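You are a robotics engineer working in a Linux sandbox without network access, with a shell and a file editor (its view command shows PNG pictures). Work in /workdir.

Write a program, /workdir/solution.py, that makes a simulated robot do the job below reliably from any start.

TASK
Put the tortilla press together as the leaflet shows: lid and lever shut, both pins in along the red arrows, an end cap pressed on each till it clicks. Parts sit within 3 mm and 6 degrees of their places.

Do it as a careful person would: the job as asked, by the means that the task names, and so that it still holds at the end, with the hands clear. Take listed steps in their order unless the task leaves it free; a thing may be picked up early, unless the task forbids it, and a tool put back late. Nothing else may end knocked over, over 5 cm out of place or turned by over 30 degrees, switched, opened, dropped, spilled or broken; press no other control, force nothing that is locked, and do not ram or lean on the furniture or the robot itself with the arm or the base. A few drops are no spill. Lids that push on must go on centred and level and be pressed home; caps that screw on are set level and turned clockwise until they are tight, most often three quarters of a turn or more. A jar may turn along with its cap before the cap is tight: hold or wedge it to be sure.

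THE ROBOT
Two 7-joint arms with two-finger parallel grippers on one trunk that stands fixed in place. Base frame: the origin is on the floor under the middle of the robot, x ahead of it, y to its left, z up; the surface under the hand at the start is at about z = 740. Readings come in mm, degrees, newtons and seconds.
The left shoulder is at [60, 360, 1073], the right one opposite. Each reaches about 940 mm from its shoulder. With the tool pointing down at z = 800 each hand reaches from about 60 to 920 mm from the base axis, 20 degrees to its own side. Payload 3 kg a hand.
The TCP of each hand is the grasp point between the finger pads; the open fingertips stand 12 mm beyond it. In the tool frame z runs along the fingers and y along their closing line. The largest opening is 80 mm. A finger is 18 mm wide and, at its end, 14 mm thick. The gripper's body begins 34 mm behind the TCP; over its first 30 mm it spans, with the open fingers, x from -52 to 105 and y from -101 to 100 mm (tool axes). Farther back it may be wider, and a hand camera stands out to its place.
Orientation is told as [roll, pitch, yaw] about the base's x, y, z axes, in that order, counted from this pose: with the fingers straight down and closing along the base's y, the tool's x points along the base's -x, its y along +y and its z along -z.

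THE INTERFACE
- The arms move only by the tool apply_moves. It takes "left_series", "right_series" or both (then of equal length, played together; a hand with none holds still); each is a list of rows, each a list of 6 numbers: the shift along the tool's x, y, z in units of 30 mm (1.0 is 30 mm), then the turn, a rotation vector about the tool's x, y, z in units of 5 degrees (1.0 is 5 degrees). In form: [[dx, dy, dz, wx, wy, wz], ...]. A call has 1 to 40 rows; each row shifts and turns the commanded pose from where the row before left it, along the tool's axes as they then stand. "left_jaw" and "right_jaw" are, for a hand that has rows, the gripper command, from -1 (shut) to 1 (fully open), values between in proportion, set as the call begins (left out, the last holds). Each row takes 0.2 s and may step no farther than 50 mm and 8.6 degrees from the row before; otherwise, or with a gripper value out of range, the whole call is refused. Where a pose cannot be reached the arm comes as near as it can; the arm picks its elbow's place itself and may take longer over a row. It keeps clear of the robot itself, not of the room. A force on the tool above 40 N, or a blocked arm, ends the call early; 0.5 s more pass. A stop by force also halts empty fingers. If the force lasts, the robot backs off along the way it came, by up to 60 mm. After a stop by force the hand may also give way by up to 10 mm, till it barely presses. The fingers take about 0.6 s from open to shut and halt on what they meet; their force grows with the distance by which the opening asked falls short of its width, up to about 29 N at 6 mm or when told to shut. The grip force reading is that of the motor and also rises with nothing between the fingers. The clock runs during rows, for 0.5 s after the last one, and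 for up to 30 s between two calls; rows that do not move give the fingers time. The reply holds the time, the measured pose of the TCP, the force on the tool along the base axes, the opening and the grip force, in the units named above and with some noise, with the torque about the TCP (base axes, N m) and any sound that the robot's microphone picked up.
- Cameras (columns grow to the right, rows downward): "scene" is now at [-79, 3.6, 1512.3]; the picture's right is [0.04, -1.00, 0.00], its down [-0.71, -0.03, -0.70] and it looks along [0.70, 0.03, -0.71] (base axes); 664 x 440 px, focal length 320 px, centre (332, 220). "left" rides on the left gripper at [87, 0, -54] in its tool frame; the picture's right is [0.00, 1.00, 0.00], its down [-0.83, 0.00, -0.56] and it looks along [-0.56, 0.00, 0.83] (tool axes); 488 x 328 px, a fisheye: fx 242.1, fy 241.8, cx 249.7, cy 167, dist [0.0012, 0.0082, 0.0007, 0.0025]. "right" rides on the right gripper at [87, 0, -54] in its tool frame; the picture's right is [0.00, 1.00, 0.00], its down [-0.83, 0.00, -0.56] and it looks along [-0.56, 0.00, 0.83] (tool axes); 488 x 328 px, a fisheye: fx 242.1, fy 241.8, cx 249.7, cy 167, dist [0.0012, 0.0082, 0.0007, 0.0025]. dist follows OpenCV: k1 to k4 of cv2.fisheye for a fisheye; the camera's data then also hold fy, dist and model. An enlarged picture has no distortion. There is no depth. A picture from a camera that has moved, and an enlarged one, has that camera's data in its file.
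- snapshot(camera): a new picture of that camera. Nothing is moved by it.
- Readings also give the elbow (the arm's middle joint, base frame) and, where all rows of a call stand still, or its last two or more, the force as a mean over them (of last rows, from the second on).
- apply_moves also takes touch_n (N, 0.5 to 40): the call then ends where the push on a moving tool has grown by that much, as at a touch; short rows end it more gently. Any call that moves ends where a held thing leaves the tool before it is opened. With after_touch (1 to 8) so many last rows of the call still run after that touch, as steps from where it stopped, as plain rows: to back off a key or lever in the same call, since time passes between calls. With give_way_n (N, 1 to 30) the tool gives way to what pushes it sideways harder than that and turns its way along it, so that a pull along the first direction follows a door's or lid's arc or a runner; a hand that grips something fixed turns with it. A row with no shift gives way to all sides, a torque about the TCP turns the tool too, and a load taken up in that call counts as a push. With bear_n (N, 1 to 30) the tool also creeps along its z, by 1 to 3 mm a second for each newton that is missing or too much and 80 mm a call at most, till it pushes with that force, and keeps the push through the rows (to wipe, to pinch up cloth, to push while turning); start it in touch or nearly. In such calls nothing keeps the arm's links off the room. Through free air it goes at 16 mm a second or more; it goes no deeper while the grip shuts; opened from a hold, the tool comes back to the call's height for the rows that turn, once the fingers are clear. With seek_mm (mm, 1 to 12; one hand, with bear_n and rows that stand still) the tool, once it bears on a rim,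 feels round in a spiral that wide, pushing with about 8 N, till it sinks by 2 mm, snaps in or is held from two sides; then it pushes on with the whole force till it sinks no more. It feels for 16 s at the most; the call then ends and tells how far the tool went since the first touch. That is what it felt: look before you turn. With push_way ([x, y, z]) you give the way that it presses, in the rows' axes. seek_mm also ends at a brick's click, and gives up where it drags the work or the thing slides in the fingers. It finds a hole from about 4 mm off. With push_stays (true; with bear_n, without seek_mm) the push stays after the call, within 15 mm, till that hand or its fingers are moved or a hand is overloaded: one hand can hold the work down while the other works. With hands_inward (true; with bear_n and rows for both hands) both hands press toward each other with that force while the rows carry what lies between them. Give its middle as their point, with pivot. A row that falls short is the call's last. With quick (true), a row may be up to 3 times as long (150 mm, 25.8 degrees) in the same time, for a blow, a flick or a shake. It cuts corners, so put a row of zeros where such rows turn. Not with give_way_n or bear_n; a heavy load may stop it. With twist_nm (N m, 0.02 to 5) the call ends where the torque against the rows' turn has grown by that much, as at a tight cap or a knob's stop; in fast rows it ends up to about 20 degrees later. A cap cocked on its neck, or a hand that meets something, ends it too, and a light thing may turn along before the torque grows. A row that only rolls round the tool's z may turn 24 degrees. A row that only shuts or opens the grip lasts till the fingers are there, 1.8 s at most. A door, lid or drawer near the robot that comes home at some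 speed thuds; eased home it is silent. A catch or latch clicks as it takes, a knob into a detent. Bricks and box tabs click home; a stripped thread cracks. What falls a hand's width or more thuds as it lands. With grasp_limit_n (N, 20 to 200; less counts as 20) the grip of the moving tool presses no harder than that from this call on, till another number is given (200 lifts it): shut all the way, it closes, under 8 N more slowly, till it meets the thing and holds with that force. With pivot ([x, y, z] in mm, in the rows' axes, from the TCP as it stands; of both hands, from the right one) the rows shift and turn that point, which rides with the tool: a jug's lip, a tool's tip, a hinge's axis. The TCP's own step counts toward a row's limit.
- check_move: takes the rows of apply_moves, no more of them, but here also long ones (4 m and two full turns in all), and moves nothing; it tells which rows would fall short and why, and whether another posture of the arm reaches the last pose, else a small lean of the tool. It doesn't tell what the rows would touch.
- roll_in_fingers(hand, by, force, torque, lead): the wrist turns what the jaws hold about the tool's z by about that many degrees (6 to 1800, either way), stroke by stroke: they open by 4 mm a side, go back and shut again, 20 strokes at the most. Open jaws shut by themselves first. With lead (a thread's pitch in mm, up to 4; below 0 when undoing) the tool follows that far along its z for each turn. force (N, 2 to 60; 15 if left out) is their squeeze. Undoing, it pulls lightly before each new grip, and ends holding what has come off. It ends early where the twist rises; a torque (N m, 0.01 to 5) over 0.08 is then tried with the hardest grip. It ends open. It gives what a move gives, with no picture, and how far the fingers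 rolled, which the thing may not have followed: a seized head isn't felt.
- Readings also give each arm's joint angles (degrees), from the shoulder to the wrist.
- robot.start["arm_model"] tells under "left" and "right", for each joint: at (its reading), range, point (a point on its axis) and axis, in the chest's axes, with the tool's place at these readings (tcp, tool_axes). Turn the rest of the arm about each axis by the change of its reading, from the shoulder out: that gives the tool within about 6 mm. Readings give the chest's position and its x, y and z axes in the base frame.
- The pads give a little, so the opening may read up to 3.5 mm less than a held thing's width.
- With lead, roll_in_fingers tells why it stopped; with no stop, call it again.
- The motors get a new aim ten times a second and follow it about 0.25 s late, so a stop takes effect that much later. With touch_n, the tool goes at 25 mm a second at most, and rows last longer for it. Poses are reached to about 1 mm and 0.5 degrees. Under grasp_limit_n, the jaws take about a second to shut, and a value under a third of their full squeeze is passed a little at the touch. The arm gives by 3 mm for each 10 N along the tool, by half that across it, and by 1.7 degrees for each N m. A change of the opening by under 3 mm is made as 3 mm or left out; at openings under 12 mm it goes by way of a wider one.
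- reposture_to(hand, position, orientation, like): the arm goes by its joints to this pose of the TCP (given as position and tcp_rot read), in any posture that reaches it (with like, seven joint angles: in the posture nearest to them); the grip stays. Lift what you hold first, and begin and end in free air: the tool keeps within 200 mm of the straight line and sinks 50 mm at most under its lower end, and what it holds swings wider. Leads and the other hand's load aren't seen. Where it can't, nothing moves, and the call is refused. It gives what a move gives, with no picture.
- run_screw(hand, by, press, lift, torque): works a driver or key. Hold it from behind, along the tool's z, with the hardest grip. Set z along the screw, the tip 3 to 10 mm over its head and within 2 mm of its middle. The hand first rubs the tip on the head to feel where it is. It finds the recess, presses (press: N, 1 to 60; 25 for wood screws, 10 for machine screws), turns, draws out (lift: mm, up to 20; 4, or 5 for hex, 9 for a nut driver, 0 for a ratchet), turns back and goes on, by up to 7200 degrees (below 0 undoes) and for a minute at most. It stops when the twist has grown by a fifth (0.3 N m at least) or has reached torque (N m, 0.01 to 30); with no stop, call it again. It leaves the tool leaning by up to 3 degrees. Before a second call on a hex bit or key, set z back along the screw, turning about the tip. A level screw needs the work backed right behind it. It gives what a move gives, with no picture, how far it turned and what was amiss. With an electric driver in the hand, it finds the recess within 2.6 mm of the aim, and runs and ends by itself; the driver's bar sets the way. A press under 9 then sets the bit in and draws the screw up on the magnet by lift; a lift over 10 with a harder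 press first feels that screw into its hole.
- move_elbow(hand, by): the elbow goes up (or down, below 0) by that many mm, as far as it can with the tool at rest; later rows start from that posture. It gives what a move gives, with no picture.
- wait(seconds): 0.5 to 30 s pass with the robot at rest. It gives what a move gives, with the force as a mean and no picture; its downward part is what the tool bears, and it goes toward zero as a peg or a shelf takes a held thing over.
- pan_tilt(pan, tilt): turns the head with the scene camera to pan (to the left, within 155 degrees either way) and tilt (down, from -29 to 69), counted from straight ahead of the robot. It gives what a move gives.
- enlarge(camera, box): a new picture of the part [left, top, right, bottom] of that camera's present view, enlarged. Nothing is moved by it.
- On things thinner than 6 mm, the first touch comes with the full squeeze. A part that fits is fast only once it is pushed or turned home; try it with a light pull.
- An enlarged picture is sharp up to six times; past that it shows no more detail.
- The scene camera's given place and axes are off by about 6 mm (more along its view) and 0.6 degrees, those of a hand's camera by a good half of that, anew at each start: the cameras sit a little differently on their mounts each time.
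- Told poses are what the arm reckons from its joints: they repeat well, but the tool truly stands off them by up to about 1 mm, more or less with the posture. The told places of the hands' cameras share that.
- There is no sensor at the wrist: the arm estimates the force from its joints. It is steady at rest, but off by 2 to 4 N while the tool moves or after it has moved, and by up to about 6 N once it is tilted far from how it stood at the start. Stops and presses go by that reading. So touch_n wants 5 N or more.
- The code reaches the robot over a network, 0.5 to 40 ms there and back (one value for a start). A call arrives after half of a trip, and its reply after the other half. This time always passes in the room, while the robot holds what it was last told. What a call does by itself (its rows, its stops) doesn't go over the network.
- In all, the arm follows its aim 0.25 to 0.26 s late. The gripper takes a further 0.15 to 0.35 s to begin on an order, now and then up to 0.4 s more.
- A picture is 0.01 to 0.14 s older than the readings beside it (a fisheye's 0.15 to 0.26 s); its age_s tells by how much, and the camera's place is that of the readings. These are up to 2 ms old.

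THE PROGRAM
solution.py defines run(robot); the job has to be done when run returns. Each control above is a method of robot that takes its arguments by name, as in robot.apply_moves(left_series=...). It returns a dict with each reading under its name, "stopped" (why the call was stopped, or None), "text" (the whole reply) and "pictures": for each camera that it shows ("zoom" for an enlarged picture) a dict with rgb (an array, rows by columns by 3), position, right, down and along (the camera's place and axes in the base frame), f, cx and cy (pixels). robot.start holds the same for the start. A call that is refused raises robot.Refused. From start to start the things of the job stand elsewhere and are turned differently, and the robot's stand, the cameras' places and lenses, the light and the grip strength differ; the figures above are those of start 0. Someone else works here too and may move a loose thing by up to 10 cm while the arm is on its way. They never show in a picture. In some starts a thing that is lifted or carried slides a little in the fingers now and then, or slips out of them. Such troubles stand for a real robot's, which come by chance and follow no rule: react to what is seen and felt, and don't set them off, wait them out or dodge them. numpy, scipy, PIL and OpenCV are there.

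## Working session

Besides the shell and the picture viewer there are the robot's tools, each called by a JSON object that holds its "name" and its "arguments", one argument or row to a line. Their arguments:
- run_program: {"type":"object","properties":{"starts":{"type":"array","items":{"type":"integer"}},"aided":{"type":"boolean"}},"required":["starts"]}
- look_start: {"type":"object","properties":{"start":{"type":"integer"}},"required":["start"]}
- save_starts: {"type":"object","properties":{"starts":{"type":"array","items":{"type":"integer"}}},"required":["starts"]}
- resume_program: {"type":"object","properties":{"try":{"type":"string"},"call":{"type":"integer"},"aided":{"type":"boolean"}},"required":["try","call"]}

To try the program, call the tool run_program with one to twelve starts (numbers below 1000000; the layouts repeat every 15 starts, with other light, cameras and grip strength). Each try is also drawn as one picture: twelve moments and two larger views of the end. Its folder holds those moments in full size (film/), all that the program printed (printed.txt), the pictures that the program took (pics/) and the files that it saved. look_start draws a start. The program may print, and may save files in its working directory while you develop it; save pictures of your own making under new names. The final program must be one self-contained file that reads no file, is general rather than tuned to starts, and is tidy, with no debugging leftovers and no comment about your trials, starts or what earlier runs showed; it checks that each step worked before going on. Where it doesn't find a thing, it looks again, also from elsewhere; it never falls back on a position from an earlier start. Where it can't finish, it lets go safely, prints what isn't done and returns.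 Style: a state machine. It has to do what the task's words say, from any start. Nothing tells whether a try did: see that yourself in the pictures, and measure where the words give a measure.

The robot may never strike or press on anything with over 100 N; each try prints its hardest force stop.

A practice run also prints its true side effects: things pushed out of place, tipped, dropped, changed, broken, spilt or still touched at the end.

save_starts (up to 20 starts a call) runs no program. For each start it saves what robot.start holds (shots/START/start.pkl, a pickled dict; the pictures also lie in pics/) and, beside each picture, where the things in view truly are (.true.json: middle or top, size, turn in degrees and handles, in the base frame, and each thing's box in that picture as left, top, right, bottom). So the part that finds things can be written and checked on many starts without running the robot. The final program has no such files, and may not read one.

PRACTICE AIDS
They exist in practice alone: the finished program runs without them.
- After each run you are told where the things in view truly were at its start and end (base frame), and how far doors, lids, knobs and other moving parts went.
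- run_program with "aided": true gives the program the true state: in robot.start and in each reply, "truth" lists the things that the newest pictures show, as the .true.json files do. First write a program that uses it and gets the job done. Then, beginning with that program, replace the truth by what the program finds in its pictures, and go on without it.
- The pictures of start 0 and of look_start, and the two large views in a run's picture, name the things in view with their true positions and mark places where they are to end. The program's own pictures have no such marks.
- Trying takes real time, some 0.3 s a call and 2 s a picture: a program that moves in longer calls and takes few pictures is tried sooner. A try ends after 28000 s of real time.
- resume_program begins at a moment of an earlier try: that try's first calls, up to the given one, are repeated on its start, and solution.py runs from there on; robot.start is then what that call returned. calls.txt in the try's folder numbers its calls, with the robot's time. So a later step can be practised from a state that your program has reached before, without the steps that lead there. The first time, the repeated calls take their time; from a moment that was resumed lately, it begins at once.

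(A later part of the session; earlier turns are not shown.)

```bash
cd /workdir && ls -la src exp tools && cat src/00_head.py src/10_geom.py src/20_shapes.py
```

```text
exp:
total 92
drwxr-xr-x  2 agent agent 4096 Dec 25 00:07 .
drwxr-xr-x 11 agent agent 4096 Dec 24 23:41 ..
-rw-r--r--  1 agent agent 1263 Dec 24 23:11 e1.py
-rw-r--r--  1 agent agent 1205 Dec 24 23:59 e10.py
-rw-r--r--  1 agent agent 1487 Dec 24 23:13 e2.py
-rw-r--r--  1 agent agent 1742 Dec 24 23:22 e3.py
-rw-r--r--  1 agent agent 2114 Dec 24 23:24 e4.py
-rw-r--r--  1 agent agent 1164 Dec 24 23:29 e5.py
-rw-r--r--  1 agent agent 1585 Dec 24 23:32 e6.py
-rw-r--r--  1 agent agent 1291 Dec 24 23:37 e7.py
-rw-r--r--  1 agent agent 1740 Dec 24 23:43 e8.py
-rw-r--r--  1 agent agent 1269 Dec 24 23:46 e9.py
-rw-r--r--  1 agent agent 2235 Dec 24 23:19 fit1.py
-rw-r--r--  1 agent agent 2047 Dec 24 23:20 fit2.py
-rw-r--r--  1 agent agent 4536 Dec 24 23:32 lib0.py
-rw-r--r--  1 agent agent 1885 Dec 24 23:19 par1.pkl
-rw-r--r--  1 agent agent 6056 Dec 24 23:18 shapes0.py
-rw-r--r--  1 agent agent 1119 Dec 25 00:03 t1.py
-rw-r--r--  1 agent agent 2464 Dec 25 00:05 t2.py
-rw-r--r--  1 agent agent 1514 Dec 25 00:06 t3.py
-rw-r--r--  1 agent agent  844 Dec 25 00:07 t4.py

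src:
total 52
drwxr-xr-x  2 agent agent  4096 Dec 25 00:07 .
drwxr-xr-x 11 agent agent  4096 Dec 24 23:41 ..
-rw-r--r--  1 agent agent   160 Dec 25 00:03 00_head.py
-rw-r--r--  1 agent agent  2582 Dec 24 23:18 10_geom.py
-rw-r--r--  1 agent agent 10456 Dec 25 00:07 20_shapes.py
-rw-r--r--  1 agent agent 13634 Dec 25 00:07 30_vision.py
-rw-r--r--  1 agent agent  7860 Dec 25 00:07 40_world.py

tools:
total 20
drwxr-xr-x  2 agent agent 4096 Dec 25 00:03 .
drwxr-xr-x 11 agent agent 4096 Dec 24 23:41 ..
-rw-r--r--  1 agent agent  978 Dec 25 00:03 dev.py
-rw-r--r--  1 agent agent  666 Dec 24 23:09 mont.py
-rw-r--r--  1 agent agent 1066 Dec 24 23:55 top.py
import functools
import itertools
import math

import cv2
import numpy as np
from scipy.spatial import ConvexHull
from scipy.spatial.transform import Rotation

# ---------------------------------------------------------------- geometry

EX, EY, EZ = np.eye(3)
DOWN = np.diag([-1.0, 1.0, -1.0])       # tool axes with the fingers straight down


def unit(v):
    v = np.asarray(v, float)
    return v / np.maximum(np.linalg.norm(v, axis=-1, keepdims=True), 1e-12)


def norm(v):
    return float(np.linalg.norm(v))


def wrap(angle):
    return (angle + 180.0) % 360.0 - 180.0


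def turn(vector):
    """Rotation matrix of a rotation vector in degrees."""
    return cv2.Rodrigues(np.radians(np.asarray(vector, float)))[0]


def turn_vector(R):
    return np.degrees(Rotation.from_matrix(R).as_rotvec())


def rx(angle):
    return turn(EX * angle)


def ry(angle):
    return turn(EY * angle)


def rz(angle):
    return turn(EZ * angle)


def angle_between(a, b):
    return math.degrees(math.acos(np.clip(unit(a) @ unit(b), -1, 1)))


def heading(v):
    return math.degrees(math.atan2(v[1], v[0]))


class Pose:
    """A rigid transform; `a @ b` chains two, `a(points)` maps points."""

    def __init__(self, p=(0, 0, 0), R=None):
        self.p = np.array(p, float)
        self.R = np.eye(3) if R is None else np.array(R, float)

    def __matmul__(self, other):
        return Pose(self.R @ other.p + self.p, self.R @ other.R)

    def __call__(self, points):
        return np.asarray(points, float) @ self.R.T + self.p

    def __repr__(self):
        angles = Rotation.from_matrix(self.R).as_euler("xyz", degrees=True)
        return "(%.1f, %.1f, %.1f | %.1f, %.1f, %.1f)" % (*self.p, *angles)

    @property
    def inv(self):
        return Pose(-self.R.T @ self.p, self.R.T)

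    @property
    def yaw(self):
        return heading(self.R[:, 1]) - 90.0

    def shifted(self, by):
        return Pose(self.p + by, self.R)

    def nudged(self, step):
        """Shifted by step[:3] (mm) and turned about its origin by step[3:] (degrees), in the outer axes."""
        return Pose(self.p + step[:3], turn(step[3:]) @ self.R)

    def gap(self, other):
        """Distance (mm) and angle (degrees) to another pose."""
        return norm(other.p - self.p), norm(turn_vector(self.R.T @ other.R))

    def toward(self, other, part):
        return Pose(self.p + part * (other.p - self.p), self.R @ turn(part * turn_vector(self.R.T @ other.R)))


def frame_along(z, x_hint=EX):
    """Axes with the given z, and x as near to the hint as can be."""
    z = unit(z)
    if abs(z @ unit(x_hint)) > 0.99:
        x_hint = EY if abs(z[1]) < 0.7 else EZ
    y = unit(np.cross(z, x_hint))
    return np.column_stack([np.cross(y, z), y, z])


# ---------------------------------------------------------------- shapes

def spread(a, b, spacing):
    """Points along a line, about `spacing` apart."""
    count = max(1, round(norm(b - a) / spacing))
    return a + ((np.arange(count) + 0.5) / count)[:, None] * (b - a)


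def thinned(points, spacing):
    """Indices of one point per cube of that size."""
    return np.unique(np.floor(points / spacing).astype(int), axis=0, return_index=True)[1]


def circle(centre, axis, radius, sides=24):
    angles = np.arange(sides) * 2 * np.pi / sides
    return centre + radius * np.column_stack([np.cos(angles), np.sin(angles)]) @ frame_along(axis)[:, :2].T


class Solid:
    """The convex hull of some corners."""

    def __init__(self, corners, red=False):
        self.corners = np.array(corners, float)
        self.red = red
        self.hull = ConvexHull(self.corners)
        self.planes = np.unique(self.hull.equations.round(6) + 0.0, axis=0)

    def edges(self):
        """Both ends of each edge, with the normals of the two faces that meet there."""
        faces, normals = self.hull.simplices, self.hull.equations[:, :3]
        for i, neighbours in enumerate(self.hull.neighbors):
            for k, j in enumerate(neighbours):
                if i < j and normals[i] @ normals[j] < 0.99999:
                    a, b = self.corners[np.delete(faces[i], k)]
                    yield a, b, normals[i], normals[j]

    def skin(self, spacing):
        triangles = self.corners[self.hull.simplices]
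        sides = triangles[:, 1:] - triangles[:, :1]
        areas = np.linalg.norm(np.cross(sides[:, 0], sides[:, 1]), axis=1) / 2
        chosen = np.repeat(triangles, np.ceil(4 * areas / spacing ** 2).astype(int), axis=0)
        shares = np.random.default_rng(0).dirichlet(np.ones(3), len(chosen))
        return np.vstack([self.corners, np.einsum("nk,nkj->nj", shares, chosen)])


def box(xs, ys, zs):
    return Solid(list(itertools.product(xs, ys, zs)))


def rod(start, axis, profile, red=False, sides=24):
    """A round piece; the profile lists (distance along the axis, radius)."""
    axis = unit(axis)
    return Solid(np.vstack([circle(start + far * axis, axis, radius, sides) for far, radius in profile]), red)


def mark(corners, normal):
    """A closed line that shows on a flat face."""
    corners = np.array(corners, float)
    return [(a, b, normal) for a, b in zip(corners, np.roll(corners, 1, axis=0))]


def bore(centre, normal, radius=4.4):
    return mark(circle(np.array(centre, float), normal, radius, 12), normal)


class Shape:
    """A thing made of convex solids: tells its outline, what it hides and how far points are from it."""

    CREASE = 0.3        # weight of an edge between two visible faces, against 1 for a silhouette

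    def __init__(self, solids, marks=(), spacing=3.0):
        self.solids, self.marks, self.spacing = solids, marks, spacing
        self.planes = np.vstack([solid.planes for solid in solids])
        self.firsts = np.cumsum([0] + [len(solid.planes) for solid in solids[:-1]])
        self.corners = np.vstack([solid.corners for solid in solids])
        self.low, self.high = self.corners.min(0), self.corners.max(0)
        self.middle = (self.low + self.high) / 2
        self.radius = np.linalg.norm(self.corners - self.middle, axis=1).max()

    def distances(self, points):
        """For each point and solid a lower bound of the distance, below zero inside."""
        return np.maximum.reduceat(points @ self.planes[:, :3].T + self.planes[:, 3], self.firsts, axis=1)

    def hides(self, points, eye):
        room = -(points @ self.planes[:, :3].T + self.planes[:, 3] + 0.25)
        rate = (eye - points) @ self.planes[:, :3].T
        part = room / np.where(np.abs(rate) < 1e-9, 1e-9, rate)
        enters = np.maximum.reduceat(np.where(rate <= -1e-9, part, 0), self.firsts, axis=1)
        leaves = np.minimum.reduceat(np.where(rate > -1e-9, part, 1), self.firsts, axis=1)
        return ((np.maximum(enters, 0) < leaves) & (leaves < 1)).any(1)

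    def skin(self):
        """Points on the surface, and which of them are red."""
        parts = [solid.skin(1.5 * self.spacing) for solid in self.solids]
        points = np.vstack(parts)
        red = np.repeat([solid.red for solid in self.solids], [len(part) for part in parts])
        outer = np.flatnonzero(self.distances(points).min(1) > -0.2)
        keep = outer[thinned(points[outer], 1.5 * self.spacing)]
        return points[keep], red[keep]

    def edges(self):
        """Rows of point, direction, two face normals, and the weight when both faces show."""
        rows = [np.r_[p, unit(b - a), n, n, 1.0] for a, b, n in self.marks for p in spread(a, b, self.spacing)]
        for k, solid in enumerate(self.solids):
            for a, b, n, m in solid.edges():
                points = spread(a, b, self.spacing)
                sharp = n @ m < 0.8
                over_n, over_m, outside = (
                    (np.delete(self.distances(points + 0.8 * unit(way)), k, axis=1) < 0).any(1)
                    for way in (n - m, m - n, n + m))
                for p, on_n, on_m, out in zip(points, over_n, over_m, outside):
                    if not (on_n or on_m or out):
                        rows.append(np.r_[p, unit(b - a), n, m, self.CREASE * sharp])
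                    elif sharp and out and on_n != on_m:
                        face = m if on_n else n
                        rows.append(np.r_[p, unit(b - a), face, face, self.CREASE])
        return np.array(rows)

    def outline(self, eye):
        """Points, directions and weights of the edges that show from the eye."""
        rows = self.edges
        sight = eye - rows[:, :3]
        first, second = (sight * rows[:, 6:9]).sum(1) > 0, (sight * rows[:, 9:12]).sum(1) > 0
        weights = np.where(first & second, rows[:, 12], first | second)
        shown = np.flatnonzero(weights > 0)
        shown = shown[~self.hides(rows[shown, :3], eye)]
        return rows[shown, :3], rows[shown, 3:6], weights[shown]


# The press. Base: origin on the table under the disc, y toward the low ears, red arrows on the +x side.
# Lid: origin under its disc, y toward its knuckle. Lever: origin in its knuckle, y toward the handle.
# Pin: origin in its head, y toward the tip. Cap: origin in its middle, y toward its mouth.

LOW_BORE = np.array([0.0, 98.0, 43.0])
TALL_BORE = np.array([0.0, -100.4, 61.0])
EAR_OUT = 24.0
PLATE_TOP = 28.0
PIN_TIP = 67.0
FEET = np.array([[-48, -48, 0], [48, -48, 0], [-48, 48, 0], [48, 48, 0], [0, -100, 0]], float)
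HANDLE_START = np.array([0.0, 140.5, 3.0])
HANDLE_WAY = unit([0.0, 70.2, 14.0])


def knuckle(centre):
    return rod(centre, EX, [(-13, 11), (13, 11)]), bore(centre + 13 * EX, EX) + bore(centre - 13 * EX, -EX)


def base_shape():
    solids = [rod(0 * EZ, EZ, [(21, 80), (PLATE_TOP, 80)], sides=96), box((-46, 46), (-113, 111), (20.5, 27.3))]
    solids += [rod(foot, EZ, [(0, 8), (21, 10)], sides=12) for foot in FEET]
    marks = []
    for hole in (LOW_BORE, TALL_BORE):
        for side in (EX, -EX):
            solids += [rod(hole, side, [(14, 11), (EAR_OUT, 11)]),
                       box((14 * side[0], EAR_OUT * side[0]), (hole[1] - 9.3, hole[1] + 9.3), (27.3, hole[2]))]
            marks += bore(hole + 14 * side, -side) + bore(hole + EAR_OUT * side, side)
        arrow = [(27, 0), (36, 6), (36, 2), (45, 2), (45, -2), (36, -2), (36, -6)]
        marks += mark([(x, hole[1] + y, 27.4) for x, y in arrow], EZ)
    return Shape(solids, marks)


def lid_shape():
    hinge, marks = knuckle(LOW_BORE - PLATE_TOP * EZ)
    disc = rod(0 * EZ, EZ, [(0, 80), (4, 80)], sides=96)
    return Shape([disc, box((-6.6, 6.6), (-62, 91), (4, 25.7)), hinge], marks)


def lever_shape():
    hinge, marks = knuckle(np.zeros(3))
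    handle = rod(HANDLE_START, HANDLE_WAY, [(0, 8.2), (71.6, 8.2)], red=True)
    return Shape([hinge, box((-6.8, 6.8), (8, 143), (-6.8, 6.8)), handle], marks, spacing=2.0)


def rest_shape(width, length, posts):
    return Shape([box((-width / 2, width / 2), (-length / 2, length / 2), (0, 8))] + posts)


@functools.lru_cache(maxsize=None)
def hand_shape(opening):
    """The gripper in tool axes, at an opening in mm."""
    solids = [box((-22, 22), (-101, 101), (-112, -35)), box((-53, -29), (-16, 16), (-87, -43)),
              box((74, 108), (-14, 14), (-84, -46)), rod(0 * EZ, -EZ, [(108, 46), (260, 46)], sides=8),
              box((-45, 45), (-101, 101), (-152, -112)),
              rod(np.array([82.0, 0, -70]), [-54, 0, -26], [(0, 6), (60, 6)], sides=4)]
    tip = [(-9, -6), (9, -6), (9, 8.5), (8, 11), (5.5, 12), (-5.5, 12), (-8, 11), (-9, 8.5)]
    for side in (1, -1):
        solids.append(Solid([(x, side * (opening / 2 + y), z) for x, z in tip for y in (0, 14.7)]))
        solids.append(Solid([(x, side * (opening / 2 + y), z) for x in (-10.5, 10.5)
                             for y, z in ((10, -6), (15, -6), (27, -24), (27, -36), (14, -36))]))
    return Shape(solids)


def pads_shape(opening):
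    """The lines of the finger pads that a hand's camera sees, and by which it is calibrated."""
    lines = [((8, 1, 10.15), (8, 13, 10.15)), ((9, 9.8, -5), (9, 9.8, 8)), ((9, 14.75, -4), (9, 14.75, 8)),
             ((8, 8.5, -6), (-8, 8.5, -6)), ((-8.9, 0.5, -6), (-8.9, 7.5, -6)), ((9, 0.5, -6), (9, 9.5, -6)),
             ((9, 0, -6), (3.5, 0, -6))]
    marks = [(*((np.array(line) + (opening / 2 - 0.2) * EY) * [1, side, 1]), unit([1, 0, -1]))
             for line in lines for side in (1, -1)]
    return Shape([box((-1, 1), (-1, 1), (-201, -199))], marks, spacing=0.7)


BASE = base_shape()
LID = lid_shape()
LEVER = lever_shape()
PIN = Shape([rod(0 * EY, EY, [(-6, 8), (-5, 9), (6, 9)]), rod(0 * EY, EY, [(6, 4), (60, 4), (PIN_TIP, 1.5)])],
            spacing=1.5)
CAP = Shape([rod(0 * EY, EY, [(-8, 7.5), (-6.5, 9), (8, 9)], red=True)], bore(8 * EY, EY, 5.9), spacing=1.5)
PIN_REST = rest_shape(120, 90, [box((x - 7, x + 7), (y - 3, y + 3), (8, 29)) for x in (-35, 35) for y in (-18, 22)])
CAP_REST = rest_shape(120, 60, [box((x - 9.5, x + 9.5), (-9.5, 9.5), (8, 22)) for x in (-30, 30)])
LEVER_REST = rest_shape(70, 200, [box((-11, 11), (y - 3.5, y + 3.5), (8, 22)) for y in (-15, 65)])
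LEAFLET = Shape([Solid([(x, y, z) for y in (-210, 210) for x, z in ((-96, 0), (96, 0), (0, 265))])], spacing=10.0)
TABLE = Shape([box((0, 900), (-600, 600), (-30, 0))], spacing=15.0)
```

```bash
cd /workdir && cat src/30_vision.py src/40_world.py
```

```text
# ---------------------------------------------------------------- vision

class Camera:
    """How far a camera truly sits from where it is said to be."""

    def __init__(self, shift, tilt):
        self.pose = Pose()
        self.slack = np.repeat([shift, tilt], 3)


def told_pose(picture):
    u, _, vt = np.linalg.svd(np.column_stack([picture["right"], picture["down"], picture["along"]]))
    return Pose(picture["position"], u @ vt)


def stitched(tiles):
    """One picture out of several enlargements that were taken from the same place."""
    f = float(np.median([tile["f"] for tile in tiles]))
    spans = np.array([(np.array([[0, 0], tile["rgb"].shape[1::-1]]) - [tile["cx"], tile["cy"]]) * f / tile["f"]
                      for tile in tiles])
    centre = -spans[:, 0].min(0)
    size = tuple(int(n) for n in spans[:, 1].max(0) + centre)
    total = np.zeros((size[1], size[0], 4), np.float32)
    for tile, span in zip(tiles, spans):
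        rows, columns = (np.minimum(np.arange(n), np.arange(n)[::-1]) + 0.01 for n in tile["rgb"].shape[:2])
        weight = np.outer(rows, columns)[..., None]
        scale = f / tile["f"]
        shift = span[0] + centre + (scale - 1) / 2
        total += cv2.warpAffine(np.dstack([tile["rgb"] * weight, weight]).astype(np.float32),
                                np.array([[scale, 0, shift[0]], [0, scale, shift[1]]]), size)
    covered = total[..., 3] > 0
    rgb = total[..., :3] / np.maximum(total[..., 3:], 1e-9)
    rgb[~covered] = np.median(rgb[covered], axis=0)
    return dict(tiles[0], rgb=rgb.round().astype(np.uint8), f=f, cx=centre[0], cy=centre[1])


class View:
    """An undistorted picture; `hands` lists the (shape, pose) of grippers that may hide things in it."""

    def __init__(self, picture, camera, hands=()):
        self.rgb, self.camera, self.hands = picture["rgb"], camera, list(hands)
        self.told = told_pose(picture)
        self.f, self.centre = picture["f"], np.array([picture["cx"], picture["cy"]]) - 0.5
        self.size = np.array(self.rgb.shape[1::-1])
        self.image = cv2.GaussianBlur(np.log(self.rgb.astype(np.float32) + 25), (0, 0), 1.0)

    @property
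    def pose(self):
        return self.told @ self.camera.pose

    def redness(self):
        excess = self.image[..., 0] - self.image[..., 1:].max(2)
        return np.clip((excess - 0.42) / 0.2, 0, 1)

    def project(self, points):
        seen = self.pose.inv(points)
        return self.centre + self.f * seen[:, :2] / np.maximum(seen[:, 2:], 1.0)

    def shows(self, points, blockers=()):
        pixels = self.project(points)
        shown = ((pixels > 3) & (pixels < self.size - 4)).all(1)
        eye = self.pose.p
        for shape, pose in [*blockers, *self.hands]:
            rays, middle = unit(points - eye), pose(shape.middle) - eye
            near = np.flatnonzero(shown & (np.linalg.norm(np.cross(rays, middle), axis=1) < shape.radius))
            if len(near):
                shown[near] = ~shape.hides(pose.inv(points[near]), pose.inv(eye))
        return shown

    def sample(self, image, pixels):
        pixels = pixels.astype(np.float32)
        return cv2.remap(image, pixels[..., 0], pixels[..., 1], cv2.INTER_LINEAR, borderMode=cv2.BORDER_REPLICATE)

    def edges_near(self, pixels, normals, reach):
        """Offset and sharpness (0 to 1) of the three clearest edges within `reach` pixels along each normal."""
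        offsets = np.arange(-reach - 2, reach + 3)
        lines = pixels[:, None] + offsets[:, None] * normals[:, None]
        beside = 2 * normals[:, None, ::-1] * [1, -1]
        colours = sum(self.sample(self.image, lines + k * beside) for k in (-1, 0, 1)) / 3
        slope = np.linalg.norm(colours[:, 2:] - colours[:, :-2], axis=2) / 2
        before, here, after = slope[:, :-2], slope[:, 1:-1], slope[:, 2:]
        peaks = np.where((here > before) & (here >= after), here, 0)
        fraction = np.clip(0.5 * (before - after) / np.minimum(before - 2 * here + after, -1e-9), -0.5, 0.5)
        best = np.argsort(-peaks, axis=1)[:, :3]
        strength = np.take_along_axis(peaks, best, 1) ** 2
        return offsets[2:-2][best] + np.take_along_axis(fraction, best, 1), strength / (strength + 0.04 ** 2)

    def unexplained(self, known):
        """A mask of the picture: 0 on the known (shape, pose) pairs, 1 elsewhere."""
        mask = np.ones(self.rgb.shape[:2], np.float32)
        for shape, pose in known:
            for solid in shape.solids:
                if self.pose.inv(pose(solid.corners))[:, 2].min() > 10:
                    cv2.fillConvexPoly(mask, cv2.convexHull(self.project(pose(solid.corners)).astype(np.int32)), 0)
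        return cv2.erode(mask, np.ones((5, 5)))

    def plan_maps(self, corner, cells, cell, z, mask):
        """The plane at height z seen from above: eight maps of edges by their direction, then one of red."""
        fine = cell / 2
        to_camera = self.pose.inv
        lens = np.array([[self.f, 0, self.centre[0]], [0, self.f, self.centre[1]], [0, 0, 1]])
        warp = lens @ np.column_stack([fine * to_camera.R[:, :2], to_camera([*corner, z])])
        step = fine * self.f / max(to_camera([*(corner + cells * fine), z])[2], 30.0)
        image = cv2.GaussianBlur(self.image, (0, 0), 0.4 * step) if step > 1.5 else self.image
        plan, red, mask = (cv2.warpPerspective(source, warp, tuple(int(n) for n in 2 * cells), borderMode=border,
                                               flags=cv2.INTER_LINEAR | cv2.WARP_INVERSE_MAP)
                           for source, border in ((image, cv2.BORDER_REPLICATE), (self.redness, cv2.BORDER_CONSTANT),
                                                  (mask, cv2.BORDER_CONSTANT)))
        gx, gy = (cv2.Sobel(plan, -1, *order, scale=1 / 8) for order in ((1, 0), (0, 1)))
        cosine, sine = (gx * gx - gy * gy).sum(2), (2 * gx * gy).sum(2)
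        power = np.hypot(cosine, sine) + 1e-9
        sharpness = mask * power / (power + 0.05 ** 2)
        maps = []
        for angle in np.arange(8) * np.pi / 4:
            agreement = np.maximum((cosine * math.cos(angle) + sine * math.sin(angle)) / power, 0)
            maps.append(cv2.blur(cv2.dilate(sharpness * agreement ** 2, np.ones((3, 3))), (3, 3))[::2, ::2])
        maps = [maps[k] - 0.4 * maps[k - 4] for k in range(8)]
        return maps + [np.ascontiguousarray((red * mask)[::2, ::2])]


def search(view, shape, lies, middle, reach, cell, known=(), count=3):
    """The likeliest poses of a shape, best first.

    Each lie gives a height and an orientation; it is tried at all places within `reach` (x, y) of `middle`.
    """
    half = np.ceil(np.broadcast_to(reach, 2) / cell).astype(int)
    border = math.ceil((shape.radius + norm(shape.middle) + 20) / cell)
    corner = middle[:2] - (half + border) * cell
    wide, high = 2 * half + 1
    eye = view.pose.p
    mask = view.unexplained([*known, *view.hands])
    maps = functools.lru_cache(maxsize=None)(lambda z: view.plan_maps(corner, 2 * (half + border) + 1, cell, z, mask))
    skin, red = shape.skin
    best, which = np.full((high, wide), -1, np.float32), np.zeros((high, wide), int)
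    for index, lie in enumerate(lies):
        pose = Pose([*middle[:2], lie.p[2]], lie.R)
        points, ways, weights = shape.outline(pose.inv(eye))
        order = np.searchsorted(np.cumsum(weights), (np.arange(64) + 0.5) / 64 * weights.sum())
        points, ways = pose(points[order]), ways[order] @ pose.R.T
        sights = (points - eye) / (points - eye)[:, 2:]
        ways = ways - ways[:, 2:] * sights
        kinds = np.round(np.arctan2(ways[:, 0], -ways[:, 1]) * 8 / np.pi).astype(int) % 8
        if red.any():
            points = np.vstack([points, pose(skin[red][np.linspace(0, red.sum() - 1, 24).astype(int)])])
            kinds = np.r_[kinds, np.full(24, 8)]
        levels = np.round(points[:, 2] / (8 * cell)) * 8 * cell
        points = eye + (points - eye) * ((levels - eye[2]) / (points[:, 2] - eye[2]))[:, None]
        places = np.clip(np.round((points[:, :2] - middle[:2]) / cell).astype(int) + border, 0, 2 * border)
        score = np.zeros((high, wide), np.float32)
        for level, kind, (i, j) in zip(levels, kinds, places):
            score += maps(level)[kind][j:j + high, i:i + wide]
        score /= len(kinds)
        which[score > best] = index
        best = np.maximum(best, score)
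    found = []
    apart = max(1, round(0.25 * shape.radius / cell))
    for _ in range(count):
        j, i = np.unravel_index(np.argmax(best), best.shape)
        if best[j, i] <= 0:
            break
        lie = lies[which[j, i]]
        found.append((float(best[j, i]), Pose([*(middle[:2] + ([i, j] - half) * cell), lie.p[2]], lie.R)))
        best[max(0, j - apart):j + apart + 1, max(0, i - apart):i + apart + 1] = -1
    return found


class Guess:
    """A shape at a pose; `slack` tells how far that may be off, in mm and degrees along its own axes."""

    def __init__(self, shape, pose, slack, views=None):
        self.shape, self.pose, self.slack, self.views = shape, pose, np.array(slack, float), views
        self.support = 0.0      # the share of its visible outline that lies on edges of the pictures
        self.shown = 0.0        # the length of that outline in mm


class Match:
    """The outline of a guess in a view, and the edges of the picture near it; lengths are in mm."""

    def __init__(self, view, guess, blockers, reach):
        self.view, self.guess = view, guess
        camera = view.pose
        points, ways, weights = guess.shape.outline(guess.pose.inv(camera.p))
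        points, ways = guess.pose(points), ways @ guess.pose.R.T
        self.normals = np.cross(unit(points - camera.p), ways)
        shown = view.shows(points, blockers) & (np.linalg.norm(self.normals, axis=1) > 0.3)
        self.points, self.normals, self.weights = points[shown], unit(self.normals[shown]), weights[shown]
        if shown.any():
            pixels = view.project(self.points)
            across = unit((view.project(self.points + 0.1 * ways[shown]) - pixels)[:, ::-1] * [1, -1])
            rate = ((view.project(self.points + 0.1 * self.normals) - pixels) * across).sum(1)[:, None] / 0.1
            self.pixel = float(np.median(1 / np.abs(rate)))
            self.reach = max(reach, 2.5 * self.pixel)
            offsets, self.sharpness = view.edges_near(pixels, across, math.ceil(self.reach / self.pixel))
            self.offsets = offsets / rate

    def leverage(self, frame):
        """How the outline moves along its normals as the frame shifts and turns along its own axes."""
        turning = np.radians(np.cross(self.points - frame.p, self.normals))
        return np.hstack([self.normals @ frame.R, turning @ frame.R])

    def pull(self, moved, width):
        """Where each point is drawn to and how firmly, once the outline has moved that far."""
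        shares = self.sharpness * np.exp(-0.5 * ((self.offsets - moved[:, None]) / width) ** 2)
        total = shares.sum(1)
        return (shares * self.offsets).sum(1) / (total + 1e-9), self.weights * total / (total + 0.15)

    def support(self):
        tolerance = 0.45 + 0.9 * self.pixel
        return self.weights @ (self.sharpness * np.exp(-0.5 * (self.offsets / tolerance) ** 2)).max(1)


def fit(views, guesses, blockers=(), cameras=(), reaches=(6, 4, 2.5, 1.5, 1)):
    """Moves the guesses, and the listed cameras, till the outlines lie on the edges in the views."""
    bodies = [*guesses, *cameras]
    starts = [body.pose for body in bodies]
    columns = {body: slice(6 * k, 6 * k + 6) for k, body in enumerate(bodies)}
    stiffness = 1 / np.concatenate([body.slack for body in bodies]) ** 2

    def matches(reach):
        every = (Match(view, guess, [*blockers, *((g.shape, g.pose) for g in guesses
                                                  if g is not guess and view in (g.views or views))], reach)
                 for guess in guesses for view in guess.views or views)
        return [match for match in every if len(match.points)]

    for reach in reaches:
        found = matches(reach)
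        slopes = [np.zeros((len(match.points), len(stiffness))) for match in found]
        for match, slope in zip(found, slopes):
            slope[:, columns[match.guess]] = match.leverage(match.guess.pose)
            if match.view.camera in columns:
                slope[:, columns[match.view.camera]] = -match.leverage(match.view.pose)
        strain = np.concatenate([np.r_[(start.inv @ body.pose).p, turn_vector(start.R.T @ body.pose.R)]
                                 for start, body in zip(starts, bodies)])
        step = np.zeros(len(stiffness))
        for share in (0.5, 0.4, 0.33, 0.33):
            matrix, force = np.diag(stiffness), -stiffness * strain
            for match, slope in zip(found, slopes):
                goal, weights = match.pull(slope @ step, share * match.reach)
                weights = weights / (0.4 ** 2 + match.pixel ** 2 + (0.2 * match.reach) ** 2)
                matrix = matrix + slope.T @ (weights[:, None] * slope)
                force = force + slope.T @ (weights * goal)
            step = np.linalg.solve(matrix, force)
        for body in bodies:
            body.pose = body.pose @ Pose(step[columns[body]][:3], turn(step[columns[body]][3:]))
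    found = matches(reaches[-1])
    for guess in guesses:
        own = [match for match in found if match.guess is guess]
        weight = sum(match.weights.sum() for match in own)
        guess.shown = weight * guess.shape.spacing
        guess.support = sum(match.support() for match in own) / max(weight, 1e-9)


# ---------------------------------------------------------------- the things and where they are

TABLE_Z = 740.0


class Kind:
    """What is known beforehand about a sort of thing, and how it is searched for."""

    def __init__(self, name, shape, cell, yaws, lies=(Pose(),), twins=(), slack=(6, 6, 1, 0.3, 0.3, 5), enough=0.45):
        self.name, self.shape, self.cell, self.yaws = name, shape, cell, yaws
        self.lies = lies                    # its poses at yaw 0 when it rests on a level face
        self.twins = [Pose(), *twins]       # turns that leave it looking much the same
        self.slack, self.enough = np.array(slack, float), enough

    def poses(self, height, lies=None):
        return [Pose(lie.p + height * EZ, rz(yaw) @ lie.R) for lie in lies or self.lies for yaw in self.yaws]


def yaws(step, low=0, high=360):
    return np.arange(low, high, step)


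HALF_TURN = Pose(R=rz(180))
ON_PIN_REST, ON_CAP_REST = Pose(30 * EZ), Pose(29 * EZ)

TABLE_KIND = Kind("table", TABLE, 8, yaws(2, -4, 5), slack=(20, 20, 1, 0.1, 0.1, 2), enough=0.15)
LEAFLET_KIND = Kind("leaflet", LEAFLET, 6, yaws(3, -45, 46), slack=(10, 10, 1, 0.3, 0.3, 3), enough=0.2)
BASE_KIND = Kind("base", BASE, 4, yaws(5), twins=[HALF_TURN], enough=0.4)
LID_KIND = Kind("lid", LID, 4, yaws(6), slack=(6, 6, 1.5, 1, 1, 5))
LEVER_KIND = Kind("lever", LEVER, 3, yaws(4), [Pose(14 * EZ)], [Pose(R=ry(roll)) for roll in (90, 180, 270)],
                  slack=(6, 6, 6, 4, 4, 4))
PIN_KIND = Kind("pin", PIN, 1.5, yaws(6), [Pose(9 * EZ, rx(-5))], slack=(3, 3, 1.5, 2, 0.1, 6))
CAP_KIND = Kind("cap", CAP, 1.5, yaws(15), [Pose(9 * EZ)], [HALF_TURN], slack=(3, 3, 1.5, 2, 0.1, 15))
PIN_REST_KIND = Kind("pin rest", PIN_REST, 3, yaws(5, 0, 180), twins=[HALF_TURN], enough=0.35)
CAP_REST_KIND = Kind("cap rest", CAP_REST, 3, yaws(5, 0, 180), enough=0.35)
LEVER_REST_KIND = Kind("lever rest", LEVER_REST, 3, yaws(4, 0, 180), twins=[HALF_TURN], enough=0.35)


class Thing:
    def __init__(self, kind):
        self.kind, self.name, self.shape = kind, kind.name, kind.shape
        self.carrier = None     # the base or the hand that it moves with
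        self.place = None       # its pose, seen from the carrier if it has one; None while it is not found

    @property
    def pose(self):
        return self.carrier.pose @ self.place if self.carrier else self.place

    @pose.setter
    def pose(self, pose):
        self.place = self.carrier.pose.inv @ pose if self.carrier else pose

    def attach(self, carrier):
        pose = self.pose
        self.carrier = carrier
        self.pose = pose

    def lose(self):
        self.carrier = self.place = None

    @property
    def body(self):
        return self.shape, self.pose

    @property
    def middle(self):
        return self.pose(self.shape.middle)


def clearance(shape, pose, bodies, limit=30.0):
    """The least distance, up to `limit`, between a shape at a pose and some (shape, pose) pairs."""
    least = limit
    middle = pose(shape.middle)
    for other, where in bodies:
        if norm(where(other.middle) - middle) < shape.radius + other.radius + least:
            points = (pose.inv @ where)(other.skin[0])
            near = ((points > shape.low - least) & (points < shape.high + least)).all(1)
            if near.any():
                least = min(least, shape.distances(points[near]).min())
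    return least


class World:
    def __init__(self):
        self.table, self.leaflet = Thing(TABLE_KIND), Thing(LEAFLET_KIND)
        self.base, self.lid, self.lever = Thing(BASE_KIND), Thing(LID_KIND), Thing(LEVER_KIND)
        self.pin_rest, self.cap_rest = Thing(PIN_REST_KIND), Thing(CAP_REST_KIND)
        self.lever_rest = Thing(LEVER_REST_KIND)
        self.pins, self.caps = [Thing(PIN_KIND) for _ in range(2)], [Thing(CAP_KIND) for _ in range(2)]
        self.rests = [self.lever_rest, self.pin_rest, self.cap_rest]
        self.things = [self.leaflet, self.base, self.lid, self.lever, *self.rests, *self.pins, *self.caps]

    def bodies(self, *left_out):
        return [thing.body for thing in self.things if thing.place and thing not in left_out]

    def on_table(self, points, margin=0.0):
        if self.table.place is None:
            return True
        points = self.table.pose.inv(np.atleast_2d(points))
        return bool((points[:, 0] > margin).all() and (np.abs(points[:, 1]) < 600 - margin).all())

    def haunts(self, thing):
        """Where a thing may be, as (poses, middle, reach): groups of areas, the likeliest group first."""
        kind = thing.kind
        if thing is self.table:
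            return [[(kind.poses(TABLE_Z), np.array([540.0, 100.0]), (200, 300))]]
        corner = self.table.pose.p[:2] if self.table.place else np.array([480.0, 100.0])
        if thing is self.leaflet:
            return [[(kind.poses(TABLE_Z), corner + [480, 0], (250, 500))]]
        whole = [(kind.poses(TABLE_Z), corner + [290, y], (290, 200)) for y in (-400, 0, 400)]
        groups = [whole]
        for rest, sort, lie in ((self.pin_rest, PIN_KIND, ON_PIN_REST), (self.cap_rest, CAP_KIND, ON_CAP_REST)):
            if kind is sort and rest.place:
                groups.insert(0, [(kind.poses(TABLE_Z, [lie]), rest.middle, 55)])
        if self.base.place and thing in (self.lid, self.lever, *self.pins, *self.caps):
            heights = [PLATE_TOP] if thing is self.lid else [PLATE_TOP + 4, 48]
            groups.append([(kind.poses(TABLE_Z + height), self.base.middle, 130) for height in heights])
        return groups

    def rate(self, thing, pose, views, others, reaches=(6, 4, 2.5, 1.5), slack=None):
        """Fits a thing from that pose on; the guess gets a score, 0 where the thing cannot be there."""
        guess = Guess(thing.shape, pose, thing.kind.slack if slack is None else slack)
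        fit(views, [guess], others, reaches=reaches)
        eye = guess.pose.inv(views[0].pose.p)
        whole = thing.shape.outline(eye)[2].sum() * thing.shape.spacing
        guess.score = guess.support * min(1.0, guess.shown / (0.35 * whole))
        if thing is not self.table:
            if clearance(thing.shape, guess.pose, others) < -9 or not self.on_table(guess.pose(thing.shape.middle)):
                guess.score = 0.0
        skin, red = thing.shape.skin
        if red.any():
            points = guess.pose(skin[red])
            points = points[views[0].shows(points, others)]
            redness = views[0].sample(views[0].redness, views[0].project(points)[None]).mean() if len(points) else 0
            guess.score *= min(1.0, redness / 0.6)
        return guess

    def best(self, thing, poses, views, others, **how):
        guesses = [self.rate(thing, pose @ twin, views, others, **how) for pose in poses for twin in thing.kind.twins]
        return max(guesses, key=lambda guess: guess.score, default=None)

    def find(self, thing, view, groups):
        """Searches one picture for a thing; tells whether it was found."""
        others = self.bodies(thing)
        for areas in groups:
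            under = [self.base] if areas[0][0][0].p[2] > TABLE_Z + 25 and self.base.place else []
            known = self.bodies(thing, *self.rests, *(other for other in self.things
                                                      if other in under or other.carrier in under))
            found = sorted((hit for area in areas for hit in search(view, thing.shape, *area, thing.kind.cell, known)),
                           key=lambda hit: -hit[0])
            poses = [pose for score, pose in found[:4] if score > 0.7 * found[0][0]]
            guess = self.best(thing, poses, [view], others, reaches=(1.5 * thing.kind.cell + 2, 4, 2.5, 1.5))
            self.trace = (found[:3], guess)
            if guess and guess.score > thing.kind.enough:
                thing.pose = guess.pose
                return True
        return False
```

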